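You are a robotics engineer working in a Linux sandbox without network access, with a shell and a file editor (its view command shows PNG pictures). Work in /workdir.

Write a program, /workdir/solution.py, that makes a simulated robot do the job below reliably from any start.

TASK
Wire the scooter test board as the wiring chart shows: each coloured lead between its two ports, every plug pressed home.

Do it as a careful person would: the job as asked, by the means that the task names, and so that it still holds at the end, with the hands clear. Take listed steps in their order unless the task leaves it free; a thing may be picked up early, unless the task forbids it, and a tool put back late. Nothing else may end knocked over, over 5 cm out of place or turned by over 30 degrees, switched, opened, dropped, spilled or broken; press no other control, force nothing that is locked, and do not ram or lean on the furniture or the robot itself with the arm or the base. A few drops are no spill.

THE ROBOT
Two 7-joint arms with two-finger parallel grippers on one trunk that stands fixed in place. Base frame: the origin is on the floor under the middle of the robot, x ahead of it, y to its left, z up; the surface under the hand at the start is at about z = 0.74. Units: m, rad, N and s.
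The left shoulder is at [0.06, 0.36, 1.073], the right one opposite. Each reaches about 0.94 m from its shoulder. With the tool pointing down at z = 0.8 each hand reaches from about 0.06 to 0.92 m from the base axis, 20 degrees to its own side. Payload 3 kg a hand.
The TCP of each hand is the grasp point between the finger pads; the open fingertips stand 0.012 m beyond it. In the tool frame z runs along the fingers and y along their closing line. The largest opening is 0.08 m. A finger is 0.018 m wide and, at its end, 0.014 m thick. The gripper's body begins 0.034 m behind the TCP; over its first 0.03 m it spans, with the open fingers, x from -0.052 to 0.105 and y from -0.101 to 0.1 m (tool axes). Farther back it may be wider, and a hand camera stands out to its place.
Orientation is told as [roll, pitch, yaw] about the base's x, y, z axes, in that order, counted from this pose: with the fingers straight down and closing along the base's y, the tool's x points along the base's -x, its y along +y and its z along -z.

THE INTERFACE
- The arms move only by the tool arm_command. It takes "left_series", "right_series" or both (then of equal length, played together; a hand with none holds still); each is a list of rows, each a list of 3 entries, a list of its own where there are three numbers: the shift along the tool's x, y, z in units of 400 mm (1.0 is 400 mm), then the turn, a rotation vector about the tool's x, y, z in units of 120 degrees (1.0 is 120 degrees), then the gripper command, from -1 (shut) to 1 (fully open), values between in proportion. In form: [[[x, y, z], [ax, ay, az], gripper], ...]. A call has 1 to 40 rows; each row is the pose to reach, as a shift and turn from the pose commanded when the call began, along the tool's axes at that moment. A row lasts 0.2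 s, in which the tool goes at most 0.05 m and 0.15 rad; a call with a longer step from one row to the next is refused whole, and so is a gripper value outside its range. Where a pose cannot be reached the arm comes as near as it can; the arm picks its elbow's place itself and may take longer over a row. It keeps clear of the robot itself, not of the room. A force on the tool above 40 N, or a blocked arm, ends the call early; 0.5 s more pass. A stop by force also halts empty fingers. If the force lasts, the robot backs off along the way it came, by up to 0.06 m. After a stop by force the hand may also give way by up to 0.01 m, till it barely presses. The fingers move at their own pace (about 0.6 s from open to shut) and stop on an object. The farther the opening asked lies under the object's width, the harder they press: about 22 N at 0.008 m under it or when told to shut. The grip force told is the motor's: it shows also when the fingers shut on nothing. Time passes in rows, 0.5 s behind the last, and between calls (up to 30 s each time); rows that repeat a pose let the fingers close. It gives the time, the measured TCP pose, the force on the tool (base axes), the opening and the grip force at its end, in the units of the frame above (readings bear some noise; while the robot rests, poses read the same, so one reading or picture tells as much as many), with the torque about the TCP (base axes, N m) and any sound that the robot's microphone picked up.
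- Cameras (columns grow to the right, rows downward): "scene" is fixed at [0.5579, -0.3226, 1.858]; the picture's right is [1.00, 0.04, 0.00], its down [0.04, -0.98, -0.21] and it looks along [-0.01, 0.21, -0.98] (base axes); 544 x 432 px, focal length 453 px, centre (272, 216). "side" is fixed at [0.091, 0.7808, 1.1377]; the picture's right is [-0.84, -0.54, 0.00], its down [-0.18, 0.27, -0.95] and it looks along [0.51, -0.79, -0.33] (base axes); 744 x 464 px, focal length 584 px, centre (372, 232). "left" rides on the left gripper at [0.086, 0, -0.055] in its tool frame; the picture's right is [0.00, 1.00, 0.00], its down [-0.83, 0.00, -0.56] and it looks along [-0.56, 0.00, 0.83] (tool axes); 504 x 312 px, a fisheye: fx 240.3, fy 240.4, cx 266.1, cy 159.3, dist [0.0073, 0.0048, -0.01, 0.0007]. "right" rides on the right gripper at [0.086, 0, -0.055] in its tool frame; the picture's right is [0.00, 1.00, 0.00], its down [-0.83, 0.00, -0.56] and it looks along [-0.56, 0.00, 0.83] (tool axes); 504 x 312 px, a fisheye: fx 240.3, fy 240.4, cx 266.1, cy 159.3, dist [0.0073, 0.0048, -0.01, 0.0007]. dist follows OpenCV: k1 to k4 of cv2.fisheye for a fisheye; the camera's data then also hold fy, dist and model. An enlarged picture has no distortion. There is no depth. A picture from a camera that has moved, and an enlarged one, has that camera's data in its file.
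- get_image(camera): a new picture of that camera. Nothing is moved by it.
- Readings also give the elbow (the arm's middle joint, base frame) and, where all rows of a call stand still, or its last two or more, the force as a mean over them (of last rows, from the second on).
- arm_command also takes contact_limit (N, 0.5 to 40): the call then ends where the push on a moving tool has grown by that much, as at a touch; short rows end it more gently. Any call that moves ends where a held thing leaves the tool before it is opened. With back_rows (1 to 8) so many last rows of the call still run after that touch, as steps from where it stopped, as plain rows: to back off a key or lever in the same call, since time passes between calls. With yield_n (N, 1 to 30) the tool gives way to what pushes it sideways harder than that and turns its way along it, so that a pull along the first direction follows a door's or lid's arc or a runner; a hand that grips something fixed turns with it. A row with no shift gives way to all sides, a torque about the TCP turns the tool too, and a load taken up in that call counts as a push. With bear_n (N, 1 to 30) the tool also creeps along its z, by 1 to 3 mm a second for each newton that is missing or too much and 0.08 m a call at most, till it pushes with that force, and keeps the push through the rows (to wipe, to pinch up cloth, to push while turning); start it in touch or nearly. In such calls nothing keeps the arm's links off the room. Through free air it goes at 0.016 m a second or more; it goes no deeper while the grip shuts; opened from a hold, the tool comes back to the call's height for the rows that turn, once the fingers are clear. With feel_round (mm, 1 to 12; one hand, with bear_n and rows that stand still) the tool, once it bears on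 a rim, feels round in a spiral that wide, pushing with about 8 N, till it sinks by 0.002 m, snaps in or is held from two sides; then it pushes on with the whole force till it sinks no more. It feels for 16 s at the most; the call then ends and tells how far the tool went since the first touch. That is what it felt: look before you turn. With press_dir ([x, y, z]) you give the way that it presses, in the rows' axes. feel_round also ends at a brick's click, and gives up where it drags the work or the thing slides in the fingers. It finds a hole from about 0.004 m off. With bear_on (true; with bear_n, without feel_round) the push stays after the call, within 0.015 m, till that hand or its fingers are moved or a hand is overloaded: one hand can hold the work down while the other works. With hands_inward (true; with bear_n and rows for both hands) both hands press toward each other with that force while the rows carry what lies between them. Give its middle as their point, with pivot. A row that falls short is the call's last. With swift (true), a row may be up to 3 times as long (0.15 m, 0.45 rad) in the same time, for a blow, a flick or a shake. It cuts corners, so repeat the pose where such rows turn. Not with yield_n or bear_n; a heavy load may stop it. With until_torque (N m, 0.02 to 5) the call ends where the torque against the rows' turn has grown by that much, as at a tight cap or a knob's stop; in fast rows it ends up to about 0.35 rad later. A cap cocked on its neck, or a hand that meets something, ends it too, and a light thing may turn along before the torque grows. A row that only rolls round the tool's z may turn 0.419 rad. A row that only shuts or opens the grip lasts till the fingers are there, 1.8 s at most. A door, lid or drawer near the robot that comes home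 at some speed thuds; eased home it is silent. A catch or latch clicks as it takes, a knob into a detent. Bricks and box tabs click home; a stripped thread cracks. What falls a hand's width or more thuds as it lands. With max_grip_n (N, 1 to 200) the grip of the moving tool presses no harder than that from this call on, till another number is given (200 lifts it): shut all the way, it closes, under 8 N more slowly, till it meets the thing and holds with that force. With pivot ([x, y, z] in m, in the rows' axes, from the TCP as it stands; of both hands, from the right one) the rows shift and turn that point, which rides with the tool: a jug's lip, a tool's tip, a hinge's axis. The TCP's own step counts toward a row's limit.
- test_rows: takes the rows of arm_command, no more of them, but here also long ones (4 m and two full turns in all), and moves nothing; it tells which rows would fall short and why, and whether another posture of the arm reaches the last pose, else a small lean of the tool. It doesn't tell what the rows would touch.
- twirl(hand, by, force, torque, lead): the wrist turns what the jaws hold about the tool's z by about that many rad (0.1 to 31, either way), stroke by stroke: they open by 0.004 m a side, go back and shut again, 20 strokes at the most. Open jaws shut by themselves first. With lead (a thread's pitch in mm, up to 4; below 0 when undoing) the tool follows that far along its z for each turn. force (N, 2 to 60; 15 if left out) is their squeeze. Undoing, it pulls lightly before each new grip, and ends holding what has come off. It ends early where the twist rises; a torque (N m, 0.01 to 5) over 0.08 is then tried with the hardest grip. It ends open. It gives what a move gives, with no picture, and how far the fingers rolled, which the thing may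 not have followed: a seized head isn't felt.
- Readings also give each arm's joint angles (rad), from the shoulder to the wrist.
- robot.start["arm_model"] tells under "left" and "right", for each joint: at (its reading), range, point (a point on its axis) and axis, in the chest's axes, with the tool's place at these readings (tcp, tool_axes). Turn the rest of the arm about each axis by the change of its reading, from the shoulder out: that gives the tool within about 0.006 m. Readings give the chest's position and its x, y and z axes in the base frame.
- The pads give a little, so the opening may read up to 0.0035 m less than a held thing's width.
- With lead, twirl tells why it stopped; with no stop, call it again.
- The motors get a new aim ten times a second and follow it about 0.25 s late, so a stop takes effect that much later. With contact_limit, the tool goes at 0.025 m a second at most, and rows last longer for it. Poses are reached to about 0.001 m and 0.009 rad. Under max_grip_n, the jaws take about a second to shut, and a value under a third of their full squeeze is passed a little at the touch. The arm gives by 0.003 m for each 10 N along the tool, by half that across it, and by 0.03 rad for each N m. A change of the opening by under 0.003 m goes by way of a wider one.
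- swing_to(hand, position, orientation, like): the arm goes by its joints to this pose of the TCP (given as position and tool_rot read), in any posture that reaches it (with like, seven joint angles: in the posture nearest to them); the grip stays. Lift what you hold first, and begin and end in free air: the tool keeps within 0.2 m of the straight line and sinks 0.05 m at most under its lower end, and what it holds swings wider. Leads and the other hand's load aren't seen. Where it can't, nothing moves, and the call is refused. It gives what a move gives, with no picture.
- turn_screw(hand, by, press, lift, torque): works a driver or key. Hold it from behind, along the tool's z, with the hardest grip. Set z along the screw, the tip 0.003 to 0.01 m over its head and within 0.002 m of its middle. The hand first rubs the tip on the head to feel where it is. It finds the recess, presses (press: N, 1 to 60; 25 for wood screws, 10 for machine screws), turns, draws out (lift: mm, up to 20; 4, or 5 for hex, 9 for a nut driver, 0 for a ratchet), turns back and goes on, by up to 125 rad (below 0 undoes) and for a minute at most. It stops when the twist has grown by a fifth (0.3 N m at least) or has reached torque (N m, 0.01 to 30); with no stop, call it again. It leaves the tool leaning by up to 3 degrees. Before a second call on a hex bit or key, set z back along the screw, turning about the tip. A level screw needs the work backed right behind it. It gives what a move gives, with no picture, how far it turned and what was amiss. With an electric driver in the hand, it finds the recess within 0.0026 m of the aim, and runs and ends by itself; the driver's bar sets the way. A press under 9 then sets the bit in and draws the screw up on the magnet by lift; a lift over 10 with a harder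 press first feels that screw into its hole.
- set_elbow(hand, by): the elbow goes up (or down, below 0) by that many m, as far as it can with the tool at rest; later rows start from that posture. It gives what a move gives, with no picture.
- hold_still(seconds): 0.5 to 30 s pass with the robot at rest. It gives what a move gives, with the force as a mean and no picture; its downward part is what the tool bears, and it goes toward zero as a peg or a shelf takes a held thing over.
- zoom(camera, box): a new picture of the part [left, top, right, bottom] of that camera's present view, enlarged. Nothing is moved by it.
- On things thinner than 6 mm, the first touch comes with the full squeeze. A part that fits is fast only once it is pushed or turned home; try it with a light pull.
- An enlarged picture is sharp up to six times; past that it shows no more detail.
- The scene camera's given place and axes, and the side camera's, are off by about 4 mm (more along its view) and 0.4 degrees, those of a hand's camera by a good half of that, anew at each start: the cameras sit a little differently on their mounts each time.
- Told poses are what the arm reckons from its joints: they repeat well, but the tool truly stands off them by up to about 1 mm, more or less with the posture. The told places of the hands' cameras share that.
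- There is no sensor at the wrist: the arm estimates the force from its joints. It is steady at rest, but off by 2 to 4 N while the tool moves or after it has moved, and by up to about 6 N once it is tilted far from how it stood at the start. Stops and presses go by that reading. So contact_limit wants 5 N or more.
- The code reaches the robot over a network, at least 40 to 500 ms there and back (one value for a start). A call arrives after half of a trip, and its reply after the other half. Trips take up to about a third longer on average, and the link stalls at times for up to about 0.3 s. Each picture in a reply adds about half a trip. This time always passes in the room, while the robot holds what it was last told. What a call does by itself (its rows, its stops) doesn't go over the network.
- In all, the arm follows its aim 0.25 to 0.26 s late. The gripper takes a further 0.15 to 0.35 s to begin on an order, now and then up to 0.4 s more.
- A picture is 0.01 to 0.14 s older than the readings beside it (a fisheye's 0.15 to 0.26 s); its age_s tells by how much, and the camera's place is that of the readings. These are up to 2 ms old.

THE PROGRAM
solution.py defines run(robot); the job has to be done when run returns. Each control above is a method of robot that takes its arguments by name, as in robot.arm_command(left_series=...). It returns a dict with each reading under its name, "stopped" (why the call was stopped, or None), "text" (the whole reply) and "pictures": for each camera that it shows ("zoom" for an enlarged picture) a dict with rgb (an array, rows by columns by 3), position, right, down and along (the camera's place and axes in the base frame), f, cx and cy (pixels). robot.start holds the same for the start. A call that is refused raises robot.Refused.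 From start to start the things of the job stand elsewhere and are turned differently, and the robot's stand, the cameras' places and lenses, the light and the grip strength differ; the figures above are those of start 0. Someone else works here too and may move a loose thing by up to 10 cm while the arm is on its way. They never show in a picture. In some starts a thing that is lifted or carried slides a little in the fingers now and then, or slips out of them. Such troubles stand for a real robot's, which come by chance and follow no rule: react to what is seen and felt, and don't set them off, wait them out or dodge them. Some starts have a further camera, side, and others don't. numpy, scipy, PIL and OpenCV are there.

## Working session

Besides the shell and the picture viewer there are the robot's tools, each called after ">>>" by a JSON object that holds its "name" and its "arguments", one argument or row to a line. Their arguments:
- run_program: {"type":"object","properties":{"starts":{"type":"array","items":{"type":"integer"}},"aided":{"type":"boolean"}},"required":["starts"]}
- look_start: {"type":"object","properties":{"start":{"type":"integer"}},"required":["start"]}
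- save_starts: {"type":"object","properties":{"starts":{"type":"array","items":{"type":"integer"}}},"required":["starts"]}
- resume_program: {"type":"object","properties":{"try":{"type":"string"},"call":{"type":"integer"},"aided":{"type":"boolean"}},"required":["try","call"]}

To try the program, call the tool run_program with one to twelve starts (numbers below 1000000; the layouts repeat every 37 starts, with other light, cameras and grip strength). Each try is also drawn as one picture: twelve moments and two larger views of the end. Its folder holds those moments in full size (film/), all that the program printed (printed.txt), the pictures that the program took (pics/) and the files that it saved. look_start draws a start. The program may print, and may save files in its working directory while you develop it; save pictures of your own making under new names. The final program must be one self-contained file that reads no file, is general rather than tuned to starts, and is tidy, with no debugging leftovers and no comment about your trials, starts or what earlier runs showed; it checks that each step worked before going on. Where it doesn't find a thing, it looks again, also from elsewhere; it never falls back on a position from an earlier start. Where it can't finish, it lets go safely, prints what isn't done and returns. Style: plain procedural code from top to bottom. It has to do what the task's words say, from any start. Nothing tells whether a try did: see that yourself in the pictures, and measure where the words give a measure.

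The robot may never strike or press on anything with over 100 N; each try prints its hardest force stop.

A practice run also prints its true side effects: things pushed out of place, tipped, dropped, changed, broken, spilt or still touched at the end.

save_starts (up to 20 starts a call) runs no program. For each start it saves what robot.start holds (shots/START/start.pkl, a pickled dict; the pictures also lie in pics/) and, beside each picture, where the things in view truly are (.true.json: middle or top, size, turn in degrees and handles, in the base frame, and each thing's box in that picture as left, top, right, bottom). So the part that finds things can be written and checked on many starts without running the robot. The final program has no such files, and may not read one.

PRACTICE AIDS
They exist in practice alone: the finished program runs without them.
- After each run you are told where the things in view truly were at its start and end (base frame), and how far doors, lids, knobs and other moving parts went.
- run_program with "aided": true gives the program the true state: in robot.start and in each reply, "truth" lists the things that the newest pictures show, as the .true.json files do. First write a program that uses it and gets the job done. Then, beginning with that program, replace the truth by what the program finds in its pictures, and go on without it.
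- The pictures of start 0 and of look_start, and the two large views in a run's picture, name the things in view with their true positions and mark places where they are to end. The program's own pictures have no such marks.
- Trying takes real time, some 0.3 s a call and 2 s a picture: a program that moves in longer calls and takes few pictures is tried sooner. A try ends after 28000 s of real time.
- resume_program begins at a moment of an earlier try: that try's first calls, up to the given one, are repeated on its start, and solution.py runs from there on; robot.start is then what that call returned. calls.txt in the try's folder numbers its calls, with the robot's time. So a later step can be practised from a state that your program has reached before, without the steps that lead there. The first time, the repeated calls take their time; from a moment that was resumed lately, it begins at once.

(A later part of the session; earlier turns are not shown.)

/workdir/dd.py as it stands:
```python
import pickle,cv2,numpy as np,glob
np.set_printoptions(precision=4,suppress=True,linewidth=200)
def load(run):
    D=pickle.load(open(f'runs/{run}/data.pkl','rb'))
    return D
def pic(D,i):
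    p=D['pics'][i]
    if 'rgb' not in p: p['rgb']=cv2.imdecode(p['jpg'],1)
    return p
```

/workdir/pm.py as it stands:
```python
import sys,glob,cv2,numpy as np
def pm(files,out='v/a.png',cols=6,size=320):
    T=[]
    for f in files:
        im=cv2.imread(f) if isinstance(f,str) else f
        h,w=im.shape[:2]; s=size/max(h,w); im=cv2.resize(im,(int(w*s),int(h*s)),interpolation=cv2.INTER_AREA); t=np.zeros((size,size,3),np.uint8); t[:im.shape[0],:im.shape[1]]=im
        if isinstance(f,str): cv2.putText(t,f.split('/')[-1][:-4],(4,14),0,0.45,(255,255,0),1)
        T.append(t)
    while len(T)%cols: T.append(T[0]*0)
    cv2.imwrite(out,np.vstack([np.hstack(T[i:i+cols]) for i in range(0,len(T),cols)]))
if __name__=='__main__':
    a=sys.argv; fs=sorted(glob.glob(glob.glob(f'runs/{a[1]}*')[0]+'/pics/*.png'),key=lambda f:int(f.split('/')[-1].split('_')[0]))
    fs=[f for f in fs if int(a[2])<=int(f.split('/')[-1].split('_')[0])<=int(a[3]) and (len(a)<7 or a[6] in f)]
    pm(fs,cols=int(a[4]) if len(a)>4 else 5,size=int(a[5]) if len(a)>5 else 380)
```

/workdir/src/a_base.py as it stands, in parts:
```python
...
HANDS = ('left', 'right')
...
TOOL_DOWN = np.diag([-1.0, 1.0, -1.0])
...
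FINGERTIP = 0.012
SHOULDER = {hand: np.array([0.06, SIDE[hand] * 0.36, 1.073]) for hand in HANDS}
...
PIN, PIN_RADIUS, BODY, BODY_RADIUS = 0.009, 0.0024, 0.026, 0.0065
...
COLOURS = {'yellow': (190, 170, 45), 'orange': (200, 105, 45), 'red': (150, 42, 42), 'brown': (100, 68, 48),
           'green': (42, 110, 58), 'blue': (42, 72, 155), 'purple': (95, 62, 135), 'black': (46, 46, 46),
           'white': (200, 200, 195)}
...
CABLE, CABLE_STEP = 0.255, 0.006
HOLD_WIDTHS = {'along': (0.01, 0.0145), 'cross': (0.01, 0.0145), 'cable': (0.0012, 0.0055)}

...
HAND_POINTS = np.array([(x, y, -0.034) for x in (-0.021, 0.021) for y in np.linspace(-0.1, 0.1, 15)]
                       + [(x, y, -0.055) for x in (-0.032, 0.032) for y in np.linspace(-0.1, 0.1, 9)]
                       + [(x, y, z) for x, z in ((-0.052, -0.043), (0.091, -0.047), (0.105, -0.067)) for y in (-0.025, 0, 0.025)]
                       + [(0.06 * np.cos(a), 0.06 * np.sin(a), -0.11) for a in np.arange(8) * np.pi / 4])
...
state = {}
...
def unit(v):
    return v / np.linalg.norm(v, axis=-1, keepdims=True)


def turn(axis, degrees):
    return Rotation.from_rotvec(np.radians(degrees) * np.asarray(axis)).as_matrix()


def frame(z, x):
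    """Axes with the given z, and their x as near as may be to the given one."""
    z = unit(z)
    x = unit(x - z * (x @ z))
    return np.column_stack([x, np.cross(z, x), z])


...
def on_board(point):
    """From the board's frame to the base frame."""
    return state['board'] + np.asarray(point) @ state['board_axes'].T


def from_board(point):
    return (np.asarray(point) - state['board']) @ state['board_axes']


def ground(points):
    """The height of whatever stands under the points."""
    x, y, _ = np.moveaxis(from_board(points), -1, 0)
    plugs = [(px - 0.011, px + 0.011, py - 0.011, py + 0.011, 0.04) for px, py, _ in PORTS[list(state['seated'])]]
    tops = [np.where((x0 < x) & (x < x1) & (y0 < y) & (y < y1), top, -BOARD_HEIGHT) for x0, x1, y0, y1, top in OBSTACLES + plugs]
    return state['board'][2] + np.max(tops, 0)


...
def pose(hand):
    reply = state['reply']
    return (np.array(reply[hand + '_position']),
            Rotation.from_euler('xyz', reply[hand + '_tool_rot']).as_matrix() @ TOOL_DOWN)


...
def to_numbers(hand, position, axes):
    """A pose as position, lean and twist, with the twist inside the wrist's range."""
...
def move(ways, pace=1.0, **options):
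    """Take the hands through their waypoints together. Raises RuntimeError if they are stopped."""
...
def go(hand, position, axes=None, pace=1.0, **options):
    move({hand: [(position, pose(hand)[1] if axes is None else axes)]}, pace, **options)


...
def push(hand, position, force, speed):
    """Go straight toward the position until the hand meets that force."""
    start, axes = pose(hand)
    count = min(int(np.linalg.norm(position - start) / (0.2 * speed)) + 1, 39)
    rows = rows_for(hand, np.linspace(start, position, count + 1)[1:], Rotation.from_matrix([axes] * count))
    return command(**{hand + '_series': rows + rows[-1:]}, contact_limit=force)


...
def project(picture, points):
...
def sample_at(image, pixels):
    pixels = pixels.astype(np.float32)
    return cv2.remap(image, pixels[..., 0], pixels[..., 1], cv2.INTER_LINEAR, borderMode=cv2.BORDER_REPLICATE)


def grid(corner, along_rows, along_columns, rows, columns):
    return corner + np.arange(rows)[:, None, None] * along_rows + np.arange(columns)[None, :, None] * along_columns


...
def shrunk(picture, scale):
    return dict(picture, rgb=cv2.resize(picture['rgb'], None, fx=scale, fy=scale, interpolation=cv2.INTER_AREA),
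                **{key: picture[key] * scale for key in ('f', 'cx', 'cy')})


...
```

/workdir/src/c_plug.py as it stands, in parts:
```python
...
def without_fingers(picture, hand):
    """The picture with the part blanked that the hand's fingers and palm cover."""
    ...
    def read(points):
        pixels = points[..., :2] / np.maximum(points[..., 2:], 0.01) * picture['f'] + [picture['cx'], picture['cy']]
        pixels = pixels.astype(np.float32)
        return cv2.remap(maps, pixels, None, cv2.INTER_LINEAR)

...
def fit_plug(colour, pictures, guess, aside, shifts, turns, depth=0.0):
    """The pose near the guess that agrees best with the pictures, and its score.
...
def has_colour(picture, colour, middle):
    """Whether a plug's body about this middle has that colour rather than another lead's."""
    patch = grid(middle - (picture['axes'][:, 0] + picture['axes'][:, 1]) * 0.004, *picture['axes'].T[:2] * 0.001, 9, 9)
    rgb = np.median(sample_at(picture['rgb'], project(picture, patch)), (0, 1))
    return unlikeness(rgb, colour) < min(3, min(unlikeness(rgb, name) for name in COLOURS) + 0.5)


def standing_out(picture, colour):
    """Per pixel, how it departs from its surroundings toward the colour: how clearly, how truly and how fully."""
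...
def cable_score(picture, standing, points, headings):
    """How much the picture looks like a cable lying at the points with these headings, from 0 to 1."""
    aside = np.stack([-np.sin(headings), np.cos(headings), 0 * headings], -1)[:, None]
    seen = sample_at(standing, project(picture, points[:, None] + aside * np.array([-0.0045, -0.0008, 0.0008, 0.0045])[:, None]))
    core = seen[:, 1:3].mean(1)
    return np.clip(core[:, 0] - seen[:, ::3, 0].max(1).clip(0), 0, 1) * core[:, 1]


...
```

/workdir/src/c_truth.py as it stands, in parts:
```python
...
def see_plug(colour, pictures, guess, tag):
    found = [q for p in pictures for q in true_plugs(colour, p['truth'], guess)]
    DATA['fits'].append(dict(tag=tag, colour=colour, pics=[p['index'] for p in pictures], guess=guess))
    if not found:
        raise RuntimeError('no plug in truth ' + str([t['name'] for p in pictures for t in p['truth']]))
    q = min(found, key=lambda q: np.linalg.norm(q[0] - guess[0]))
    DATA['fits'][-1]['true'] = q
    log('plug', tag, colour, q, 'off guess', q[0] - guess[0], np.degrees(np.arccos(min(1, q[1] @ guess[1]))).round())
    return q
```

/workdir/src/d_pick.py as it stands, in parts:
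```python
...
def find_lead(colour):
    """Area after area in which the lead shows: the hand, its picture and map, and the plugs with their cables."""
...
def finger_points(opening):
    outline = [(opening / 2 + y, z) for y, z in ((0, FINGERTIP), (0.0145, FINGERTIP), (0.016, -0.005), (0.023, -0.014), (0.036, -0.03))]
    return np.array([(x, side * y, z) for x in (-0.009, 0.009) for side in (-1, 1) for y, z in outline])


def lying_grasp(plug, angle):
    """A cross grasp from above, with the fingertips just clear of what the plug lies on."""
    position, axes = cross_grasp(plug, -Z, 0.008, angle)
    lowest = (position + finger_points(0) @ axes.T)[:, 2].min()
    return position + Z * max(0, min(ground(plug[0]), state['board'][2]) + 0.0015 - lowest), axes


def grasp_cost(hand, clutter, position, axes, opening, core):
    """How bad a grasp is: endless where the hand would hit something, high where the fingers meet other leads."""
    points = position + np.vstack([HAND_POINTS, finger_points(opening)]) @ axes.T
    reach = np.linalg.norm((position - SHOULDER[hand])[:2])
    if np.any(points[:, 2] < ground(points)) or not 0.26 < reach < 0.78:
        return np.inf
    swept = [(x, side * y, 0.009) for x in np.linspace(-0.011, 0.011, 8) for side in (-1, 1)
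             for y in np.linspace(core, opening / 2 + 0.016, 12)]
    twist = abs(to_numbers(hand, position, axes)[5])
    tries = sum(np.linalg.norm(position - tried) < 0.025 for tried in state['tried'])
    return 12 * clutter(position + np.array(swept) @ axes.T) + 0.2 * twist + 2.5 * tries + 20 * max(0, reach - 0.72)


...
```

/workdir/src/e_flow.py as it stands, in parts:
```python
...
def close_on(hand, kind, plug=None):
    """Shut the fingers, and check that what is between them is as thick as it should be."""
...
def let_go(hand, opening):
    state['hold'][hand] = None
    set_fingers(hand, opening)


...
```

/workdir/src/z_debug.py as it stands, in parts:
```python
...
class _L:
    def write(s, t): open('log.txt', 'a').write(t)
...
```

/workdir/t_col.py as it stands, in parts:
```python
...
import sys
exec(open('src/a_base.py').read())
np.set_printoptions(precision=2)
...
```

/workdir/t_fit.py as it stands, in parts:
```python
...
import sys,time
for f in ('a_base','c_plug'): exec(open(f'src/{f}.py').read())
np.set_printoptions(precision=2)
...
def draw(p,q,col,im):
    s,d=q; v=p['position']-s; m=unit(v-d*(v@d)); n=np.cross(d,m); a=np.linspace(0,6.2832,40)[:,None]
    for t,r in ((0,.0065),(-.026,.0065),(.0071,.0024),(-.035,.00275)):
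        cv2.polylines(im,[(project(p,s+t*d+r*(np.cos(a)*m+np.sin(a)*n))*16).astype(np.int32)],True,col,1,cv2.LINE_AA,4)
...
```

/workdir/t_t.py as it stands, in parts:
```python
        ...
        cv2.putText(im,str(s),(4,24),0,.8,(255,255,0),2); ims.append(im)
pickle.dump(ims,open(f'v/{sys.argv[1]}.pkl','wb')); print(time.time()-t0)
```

View /workdir/v/a.png

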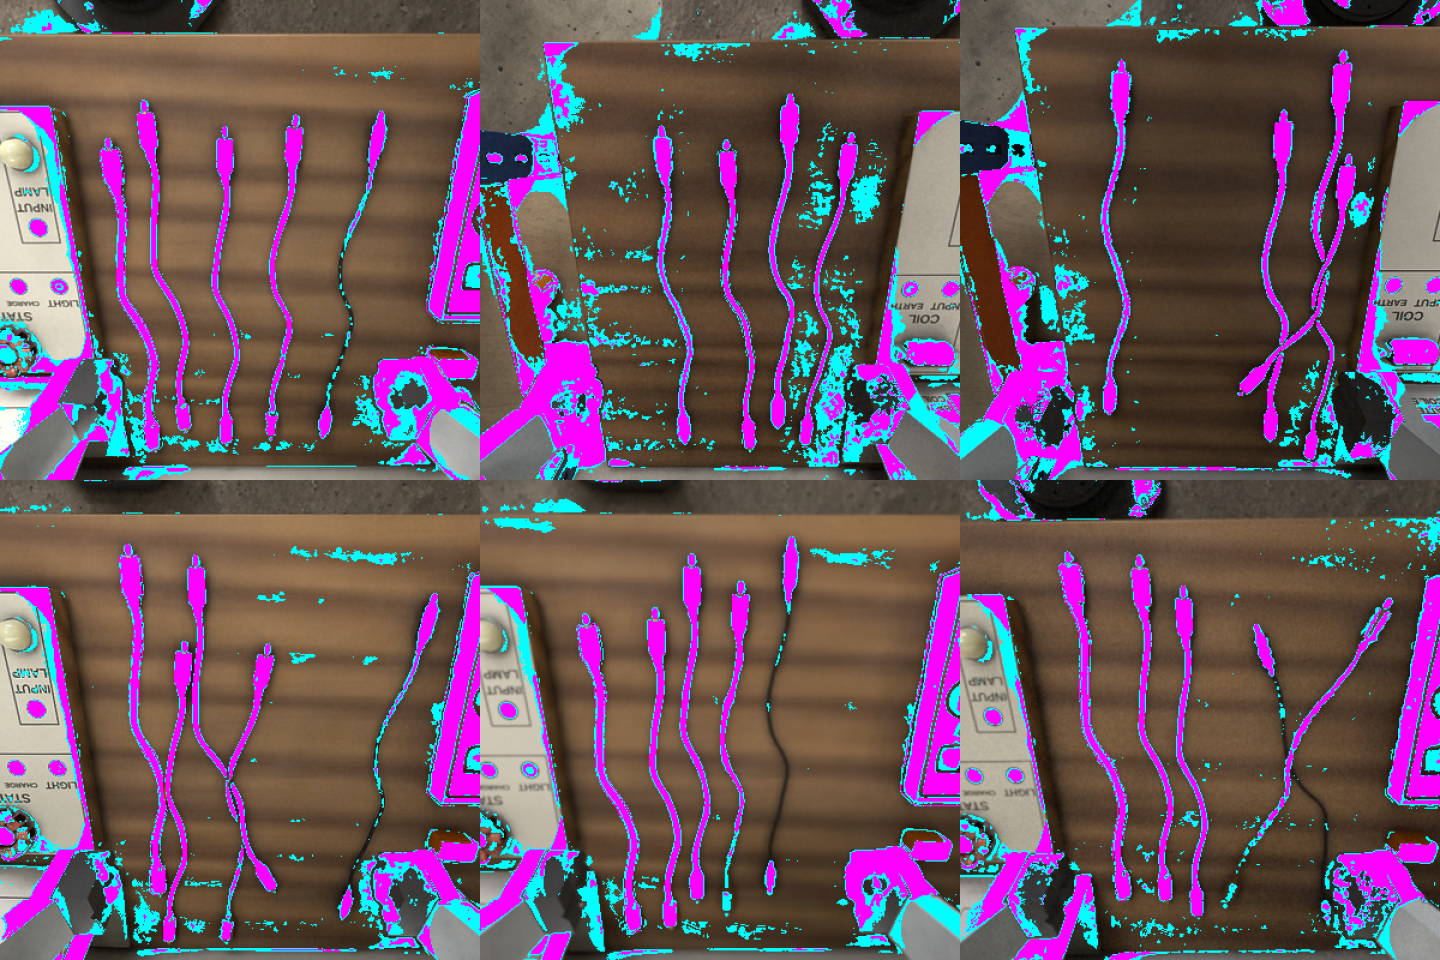

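```bash
cd /workdir; export OMP_NUM_THREADS=1; python3 - <<'EOF'
s=open('src/d_pick.py').read()
a=s.index('def grasp_cost'); 
new='''def clutter_map(picture, ends):
    """Where leads other than the one with these ends lie in the picture."""
    grey = cv2.GaussianBlur(np.log(picture['rgb'].mean(2, dtype=np.float32) + 4), (0, 0), 0.9)
    coloured = np.max([standing_out(picture, colour)[..., 2] for colour in COLOURS], 0) > 0.55
    outlined = cv2.morphologyEx(np.sqrt(cv2.blur(picture['rgb'], (3, 3)).astype(np.float32)), cv2.MORPH_GRADIENT, np.ones((9, 9)))
    dark = cv2.morphologyEx(grey, cv2.MORPH_BLACKHAT, np.ones((9, 9))) > 0.4
    clutter = ((coloured & (outlined.max(2) > 1.2)) | dark).astype(np.uint8)
    for (shoulder, direction), _, cable in ends:
        for points, radius in ((cable, 0.004), (shoulder + np.linspace(0.005, -0.03, 7)[:, None] * direction, 0.009)):
            pixels = project(picture, points).round().astype(int)
            sizes = 2 * radius * picture['f'] / ((points - picture['position']) @ picture['axes'][:, 2])
            for start, end, size in zip(pixels.tolist(), pixels[1:].tolist(), sizes):
                cv2.line(clutter, start, end, 0, max(1, round(size)))
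    return dict(picture, clutter=cv2.GaussianBlur(clutter.astype(np.float32), (0, 0), 1))


def cluttered(picture, points):
    return sample_at(picture['clutter'], project(picture, points)[None]).mean()


def grasp_cost(picture, position, axes, opening):
    """How bad a grasp is: endless where the hand would hit something, high where the fingers meet other leads."""
    points = position + np.vstack([HAND_POINTS, finger_points(opening)]) @ axes.T
    reach = np.linalg.norm((position - SHOULDER[picture['hand']])[:2])
    if np.any(points[:, 2] < ground(points)) or not 0.26 < reach < 0.78:
        return np.inf
    swept = grid(position + axes @ [-0.011, -opening / 2 - 0.014, 0.009], axes[:, 0] * 0.002, axes[:, 1] * (opening + 0.028) / 29, 12, 30)
    twist = abs(to_numbers(picture['hand'], position, axes)[5])
    tries = sum(np.linalg.norm(position - tried) < 0.02 for tried in state['tried'])
    return 40 * cluttered(picture, swept.reshape(-1, 3)) + 0.2 * twist + 2 * tries + 20 * max(0, reach - 0.72)


def plug_grasps(picture, plug):
    """Ways to take a lying plug across the fingers, with their costs."""
    for angle in (10, 3):
        position, axes = lying_grasp(plug, angle)
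        yield (grasp_cost(picture, position, axes, PLUG_OPENING) + 0.04 * (10 - angle),
               dict(position=position, axes=axes, opening=PLUG_OPENING, plug=plug, angle=angle))


def cable_grasps(picture, standing, plug, cable):
    """Ways to pinch the cable that leaves this plug, with their costs."""
    for i in range(3, len(cable) - 3):
        onward = unit((cable[i + 2] - cable[i - 2]) * [1, 1, 0])
        behind, heading = (i + 1) * CABLE_STEP, np.arctan2(onward[1], onward[0])
        clearly = cable_score(picture, standing, cable[i - 2:i + 3], np.full(5, heading)).mean()
        can_drag = behind < 0.1 and plug[1][0] < -0.5 and cable[:i + 3, 2].max() < state['board'][2]
        cost = (20 * max(0, min(behind, CABLE - behind) - 0.04) + 2 * (1 - clearly) + (0 if can_drag else 2.5)
                + 2 * (np.ptp(cable[max(0, i - 12):i + 12, 2]) > 0.01))
        for way, skew in itertools.product((1, -1), (0, -20, 20, -40, 40)):
            position, axes = cable[i] + Z * (FINGERTIP - 0.0015), frame(-Z, turn(Z, skew) @ onward * way)
            opening = 0.014 + 0.0005 * abs(skew)
            yield (cost + (skew / 35) ** 2 + grasp_cost(picture, position, axes, opening),
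                   dict(position=position, axes=axes, opening=opening, heading=heading, end=plug if can_drag else None,
                        held=frame(-Z, onward * way), hang=(max(behind, CABLE - behind) + 0.03, -90 * way * np.sign(CABLE / 2 - behind))))


def cheapest(options):
    return min(options, key=lambda option: option[0], default=(np.inf, None))


def drag_targets(picture, pinch):
    """Poses in which the pinching hand could leave the plug pointing at the robot, with their costs."""
    shoulder, direction = pinch['end']
    heading = -state['board_axes'][:, 0]
    rotation = frame(Z, heading) @ frame(Z, direction).T
    _, y, z = from_board(shoulder)
    for ahead, aside in itertools.product(np.arange(-0.162, -0.07, 0.015), np.arange(-0.12, 0.121, 0.008)):
        target = on_board([ahead, y + aside, z])
        position, axes = target + rotation @ (pinch['position'] - shoulder), rotation @ pinch['axes']
        shift = position - pinch['position']
        if not 0.22 < abs(y + aside) < 0.47 or shift[0] > 0.005 or np.linalg.norm(target - shoulder) < 0.02:
            continue
        room = grid(target + heading * 0.02 - Y * 0.04, -heading * 0.003, Y * 0.002, 20, 41).reshape(-1, 3)
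        cost = max(cheapest(plug_grasps(picture, (target + Y * miss, heading)))[0] for miss in (-0.012, 0.012))
        cost += 20 * cluttered(picture, room) + grasp_cost(picture, position, axes, 0.012) + 8 * np.linalg.norm(shift)
        yield cost, (position, axes)


def come_near(hand, grasp):
    """Bring the open fingers over the grasp, and take a picture of it."""
    position, axes = grasp['position'], grasp['axes']
    state['opening'][hand] = grasp['opening']
    x, y, z = from_board(position)
    move({hand: [(on_board([min(x, 0.1), np.clip(y, -0.35, 0.4), z + 0.16]), axes), (position + Z * (0.1 if z > 0 else 0.06), axes)]})
    return look_at(hand, position - Z * 0.008, 0.1)


def come_down(hand, position, axes, beyond):
    go(hand, position + Z * 0.03, axes, 0.6)
    go(hand, position + Z * 0.016, axes, 0.4)
    reply = push(hand, position - Z * beyond, 7, 0.008)
    log('down', '%.4f' % (pose(hand)[0][2] - position[2]), reply[hand + '_force'])  #D
    if pose(hand)[0][2] > position[2] + 0.0025:
        raise RuntimeError('the fingers met something on the way down')
    if reply['stopped']:
        go(hand, pose(hand)[0] + Z * 0.0005, axes)


def take_plug(colour, hand, grasp, earlier):
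    close, raised = come_near(hand, grasp), grasp['position'][2] > state['board'][2]
    state['fit'] = 'table'  #D
    plug, score = fit_plug(colour, [earlier, close], grasp['plug'], np.cross(Z, grasp['plug'][1]),
                           (0.0015, 0.0015, 0.001), (3, 15 if raised else 6), 0.025 if raised else 0.006)
    if score < LYING_SCORE - 0.25 or not has_colour(close, colour, plug[0] - plug[1] * BODY / 2):
        raise RuntimeError('the plug is no longer where it was seen')
    come_down(hand, *lying_grasp(plug, grasp['angle']), 0)
    close_on(hand, 'cross', plug)


def take_cable(colour, hand, grasp):
    close = shrunk(come_near(hand, grasp), 0.35)
    onward = np.array([np.cos(grasp['heading']), np.sin(grasp['heading']), 0])
    shifts = np.arange(-0.012, 0.0121, 0.0005)[:, None] * np.cross(Z, onward)
    points = grasp['position'] - Z * (FINGERTIP - 0.0015) + shifts[:, None] + np.linspace(-0.006, 0.006, 7)[:, None] * onward
    scores = cable_score(close, standing_out(close, colour), points.reshape(-1, 3), np.full(points.size // 3, grasp['heading']))
    scores = np.convolve(scores.reshape(-1, 7).mean(1), np.ones(5) / 5, 'same') - 12 * np.linalg.norm(shifts, axis=1)
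    log('cable', colour, '%.2f' % scores.max(), shifts[scores.argmax()])  #D
    if scores.max() < 0.2:
        raise RuntimeError('the cable is no longer where it was seen')
    come_down(hand, grasp['position'] + shifts[scores.argmax()], grasp['axes'], 0.004)
    close_on(hand, 'cable')
    state['hang'][hand] = grasp['hang']


def drag(hand, position, axes):
    """Carry the pinched end of a lead low over the table, and leave it there."""
    start, start_axes = pose(hand)
    move({hand: [(start + Z * 0.045, start_axes), (position + Z * 0.045 - X * 0.015, axes), (position + Z * 0.002, axes)]}, 0.35)
    let_go(hand, 0.016)
    go(hand, position + Z * 0.08, axes, 0.6)


def lift(hand):
    position, axes = pose(hand)
    x, y, _ = from_board(position)
    y = np.clip(y, -0.35, 0.4)
    move({hand: [(position + Z * 0.06, axes), (on_board([np.clip(x, -0.06, 0.08), y, 0.17]), axes),
                 (on_board([0.01, y, 0.35]), axes)]}, 0.7)


def pick_up(colour, may_wait):
    """Lift the lead by a plug, or make room for that first. False if it is better left until its neighbour is gone."""
    for hand, picture, standing, ends in find_lead(colour):
        picture = clutter_map(picture, ends)
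        cost, grasp = cheapest(option for plug, _, _ in ends for option in plug_grasps(picture, plug))
        log('plug cost', '%.2f' % cost)  #D
        if cost > EASY_GRASP:
            crowded = any(cluttered(picture, plug[0] + np.outer(np.linspace(-0.02, 0.02, 21), np.cross(Z, plug[1]))) > 0.1
                          for plug, _, _ in ends if plug[1][0] < 0)
            if may_wait and crowded:
                return False
            pinch_cost, pinch = cheapest(option for plug, _, cable in ends for option in cable_grasps(picture, standing, plug, cable))
            log('pinch cost', '%.2f' % pinch_cost)  #D
            if pinch_cost + EASY_GRASP < cost:
                cost, grasp = pinch_cost, pinch
        if cost < np.inf:
            break
    else:
        raise RuntimeError('the lead is not to be seen where it can be taken')
    log('grasp', colour, hand, '%.2f' % cost, from_board(grasp['position']), grasp.get('angle'), grasp.get('hang'), grasp['opening'])  #D
    cost, target = cheapest(drag_targets(picture, grasp) if grasp.get('end') and state['drags'] < 3 else [])
    state['tried'].append(grasp['position'])
    if 'plug' in grasp:
        take_plug(colour, hand, grasp, next(close for plug, close, _ in ends if plug is grasp['plug']))
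    else:
        take_cable(colour, hand, grasp)
    if cost < np.inf:
        log('drag', '%.2f' % cost, from_board(target[0]))  #D
        state['drags'] += 1
        drag(hand, *target)
    else:
        lift(hand)
    return True
'''
open('src/d_pick.py','w').write(s[:a]+new)
s=open('src/a_base.py').read()
s=s.replace("HOLD_WIDTHS =","PLUG_OPENING, EASY_GRASP = 0.022, 1.5\nHOLD_WIDTHS =")
open('src/a_base.py','w').write(s)
EOF
cat > t_p.py <<'EOF'
from t_fit import *
for f in ('b_board','d_pick','e_flow'): exec(open(f'src/{f}.py').read())
def log(*a): pass
ims=[]
def survey(area):
    p=pic(D,[p['index'] for p in D['pics'] if p['tag']=='survey' and p['hand']==area[0]][0]); h=p['hand']; P,A=p['poses'][h]
    state['reply']={h+'_position':P,h+'_tool_rot':Rotation.from_matrix(A@TOOL_DOWN).as_euler('xyz'),h+'_width':p['widths'][h]}
    state['surveys'][area]=state['last']=without_fingers(p,h); return state['last']
def look_at(*a): return state['last']
LYING_SCORE=.8
def fingers(I,p,pos,ax,op,col,text):
    pts=project(p,pos+finger_points(op)[[0,1,11,10,5,6,16,15]]@ax.T).astype(np.int32)
    cv2.polylines(I,[pts[:4],pts[4:]],True,col,1); cv2.putText(I,text,tuple(pts.mean(0).astype(int)-[20,16]),0,.4,(255,255,255),1); return pts.mean(0).astype(int)
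for s in sys.argv[2:]:
    D=load(s); state.update(D['state'],surveys={},tried=[],seated={}); I={}
    for a in AREAS[:2]: I[a[0]]=survey(a)['rgb'][...,::-1].copy()
    AREAS=AREAS[:2]; cf=f'v/ends_{s}.pkl'
    try: E=pickle.load(open(cf,'rb'))
    except Exception: E={c:next(((h,[(a,None,b) for a,_,b in e]) for h,_,_,e in find_lead(c)),None) for c in COLOURS}; pickle.dump(E,open(cf,'wb'))
    for c in COLOURS:
        t=time.time()
        if not E[c]: print(s,c,'not found'); continue
        hand,ends=E[c]; p=state['surveys'][AREAS[hand=='right']]; st=standing_out(p,c); p=clutter_map(p,ends)
        if c in('black','blue'): I[hand][p['clutter']>.5]=I[hand][p['clutter']>.5]//2+np.uint8([100,0,100])
        cost,g=cheapest(o for plug,_,_ in ends for o in plug_grasps(p,plug)); pc=np.inf
        if cost>EASY_GRASP: pc,pg=cheapest(o for plug,_,cable in ends for o in cable_grasps(p,st,plug,cable))
        if pc+EASY_GRASP<cost:
            a=fingers(I[hand],p,pg['position'],pg['axes'],pg['opening'],(255,255,0),f'{c[:3]}{cost:.1f}/{pc:.1f}')
            if pg['end']:
                dc,tg=cheapest(drag_targets(p,pg))
                if dc<np.inf: b=fingers(I[hand],p,*tg,.012,(0,255,255),f'{dc:.1f}'); cv2.arrowedLine(I[hand],tuple(a),tuple(b),(0,255,255))
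        elif g: fingers(I[hand],p,g['position'],g['axes'],g['opening'],(0,255,0),f'{cost:.1f}')
    for h in HANDS: cv2.putText(I[h],s[9:],(54,54),0,.8,(255,255,0),2); ims.append(I[h][30:430,50:450])
pickle.dump(ims,open(f'v/{sys.argv[1]}.pkl','wb'))
EOF
cat > tp.sh <<'EOF'
export OMP_NUM_THREADS=1; python3 t_p.py a $1 $2 $3 & python3 t_p.py b $4 $5 $6; wait; python3 -c "
import pickle
from pm import pm
pm(pickle.load(open('v/a.pkl','rb'))+pickle.load(open('v/b.pkl','rb')),cols=4,size=480)"
EOF
time bash tp.sh 013_start0 012_start11 012_start20 012_start13 012_start19 012_start24
```

```text
real	1m38.793s
user	3m7.028s
sys	0m2.775s
```

View /workdir/v/a.png

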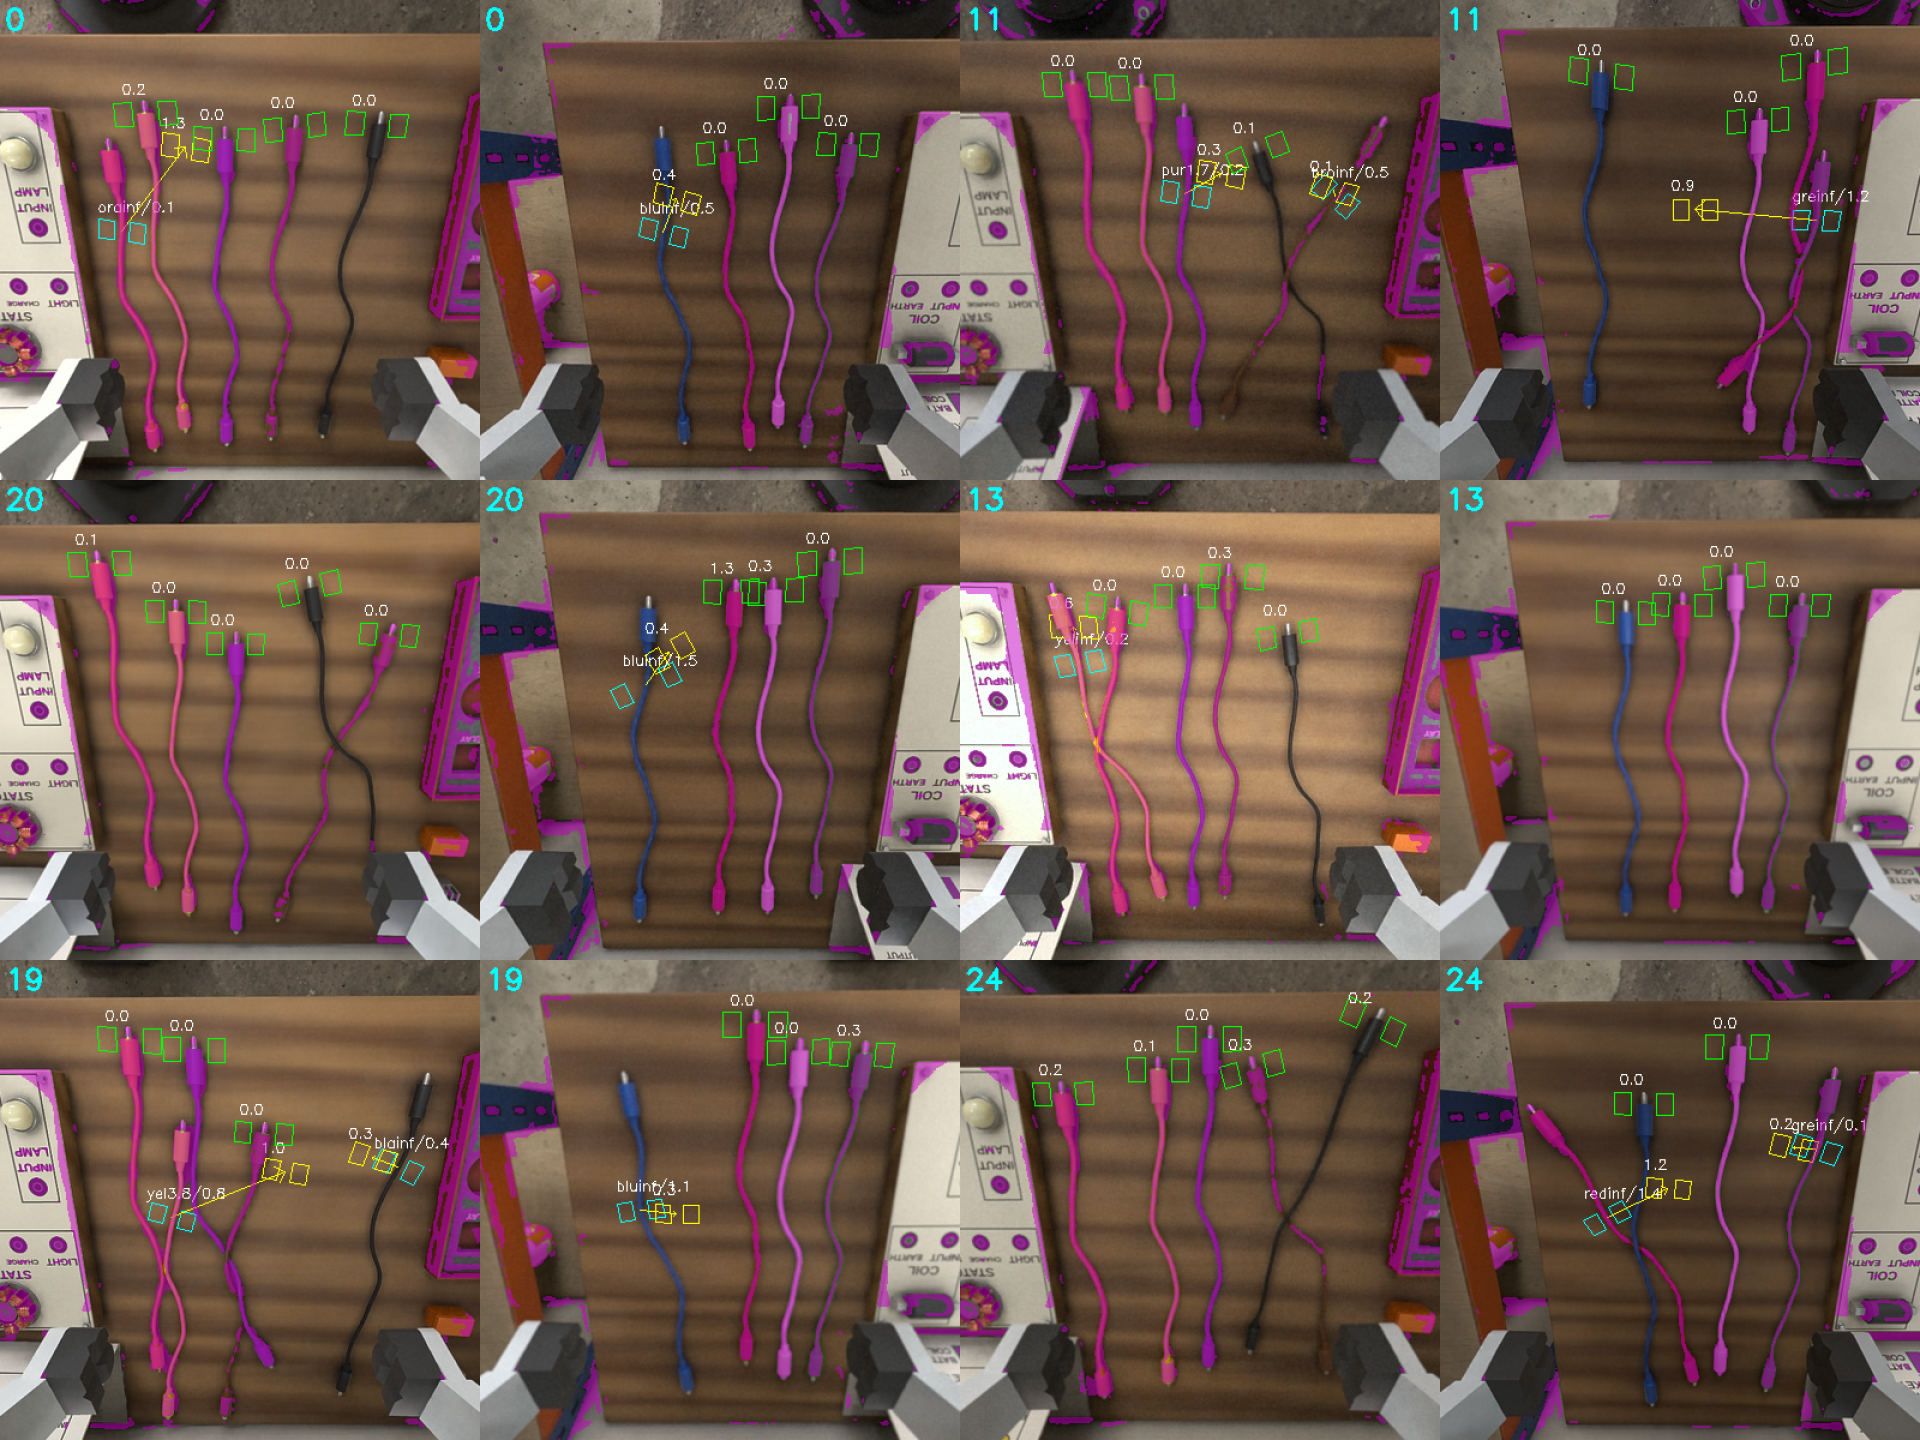

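```bash
cd /workdir; python3 -c "
import pickle
from pm import pm
a=pickle.load(open('v/a.pkl','rb'));b=pickle.load(open('v/b.pkl','rb'))
import cv2
pm([cv2.resize(x,(600,600),interpolation=cv2.INTER_CUBIC) for x in (a[3][110:230,260:380],b[2][130:250,100:220])],cols=2,size=600)"; cat kin.py | head -50; cat k2.py | head -30
```

```text
import pickle, numpy as np
from scipy.spatial.transform import Rotation as Rot
from scipy.optimize import least_squares
np.set_printoptions(precision=3,suppress=True,linewidth=200)
M=pickle.load(open('shots/0/start.pkl','rb'))['arm_model']
def fk(h,q,full=False):
    m=M[h]; R=np.eye(3); t=np.zeros(3); pts=[]
    for a,p,d in zip(m['axis'],m['point'],np.array(q)-m['at']):
        pts.append(R@p+t+[0,0,1.073]); r=Rot.from_rotvec(np.array(a)*d).as_matrix(); t=t+R@(p-r@p); R=R@r
    P=R@m['tcp']+t+[0,0,1.073]; T=R@np.array(m['tool_axes']).T
    return (P,T,np.array(pts)) if full else (P,T)
def ik(h,p,R,q0):
    lo,hi=np.array(M[h]['range']).T; mid=(lo+hi)/2
    def f(q):
        P,T=fk(h,q); return np.r_[(P-p)*10,Rot.from_matrix(T@R.T).as_rotvec()*2,0.02*(q-q0),0.02*q[2]]
    s=least_squares(f,np.clip(q0,lo+1e-3,hi-1e-3),bounds=(lo,hi)); return s.x,np.linalg.norm(s.fun[:6]),np.minimum(s.x-lo,hi-s.x).min()
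def frame(z,x):
    z=np.array(z,float); z/=np.linalg.norm(z); x=np.array(x,float); x-=z*(x@z); x/=np.linalg.norm(x)
    return np.column_stack([x,np.cross(z,x),z])
if __name__=='__main__':
    for X,Y in [(0.5,0.3),(0.5,0.0),(0.66,0.3),(0.66,-0.15)]:
      for az in (60,90,110):
        u=np.array([np.cos(np.radians(az)),np.sin(np.radians(az)),0]); t=np.radians(50); Z=np.array([0,0,1.])
        p=np.array([X,Y,0.92]); d=u*np.sin(t)-Z*np.cos(t); zb=-u*np.cos(t)-Z*np.sin(t)
        print(X,Y,az)
        for n,h,R,q7 in [('B','left',frame(zb,d),-1.5),('A out','right',frame(d,zb),-1.),('A in+','right',frame(d,-zb),1.8),('A in-','right',frame(d,-zb),-3.2)]:
            q,e,m=ik(h,p,R,np.array([0.3,0.1,0,2.2,0,0.8,q7])); print('   ',n,q,round(e,3),round(m,2))
from kin import *
R0=np.diag([-1.,1,-1])
def tool(y,p): return Rot.from_euler('ZY',[y,p],degrees=True).as_matrix()@R0
def t(n,h,p,y,pt):
    q,e,m=ik(h,np.array(p),tool(y,pt),np.array([0.3,0.1,0,2.2,0,0.8,0.3+np.radians(y)])); P,T,pts=fk(h,q,True)
    print('%-8s'%n,p,y,pt,q.round(2),'err %.3f marg %.2f'%(e,m),'wrist',pts[4].round(2),'elb',pts[3].round(2))
for X in (0.52,0.685):
    for Y in (0.0,-0.07,-0.12): t('insert','left',[round(X+0.027,3),Y,0.787],0,0)
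    t('above','left',[round(X+0.027,3),-0.07,0.92],0,0)
    t('hang','left',[X,0.15,1.19],-90,0)
    t('catch','left',[X,-0.07,0.955],-90,-90)
    t('catch','left',[X,-0.07,0.955],-90,-105)
    t('catch','left',[X,-0.07,0.955],-110,-90)
    t('look','left',[X,0.05,1.0],-90,-20)
    for Y in (0,0.2,-0.2):
      z=1.08 if Y==0 else 0.9
      t('present','left',[X,Y,z],-90,-45)
      t('take','left',[X,abs(Y)+0.05,z+0.04],90,52)
```

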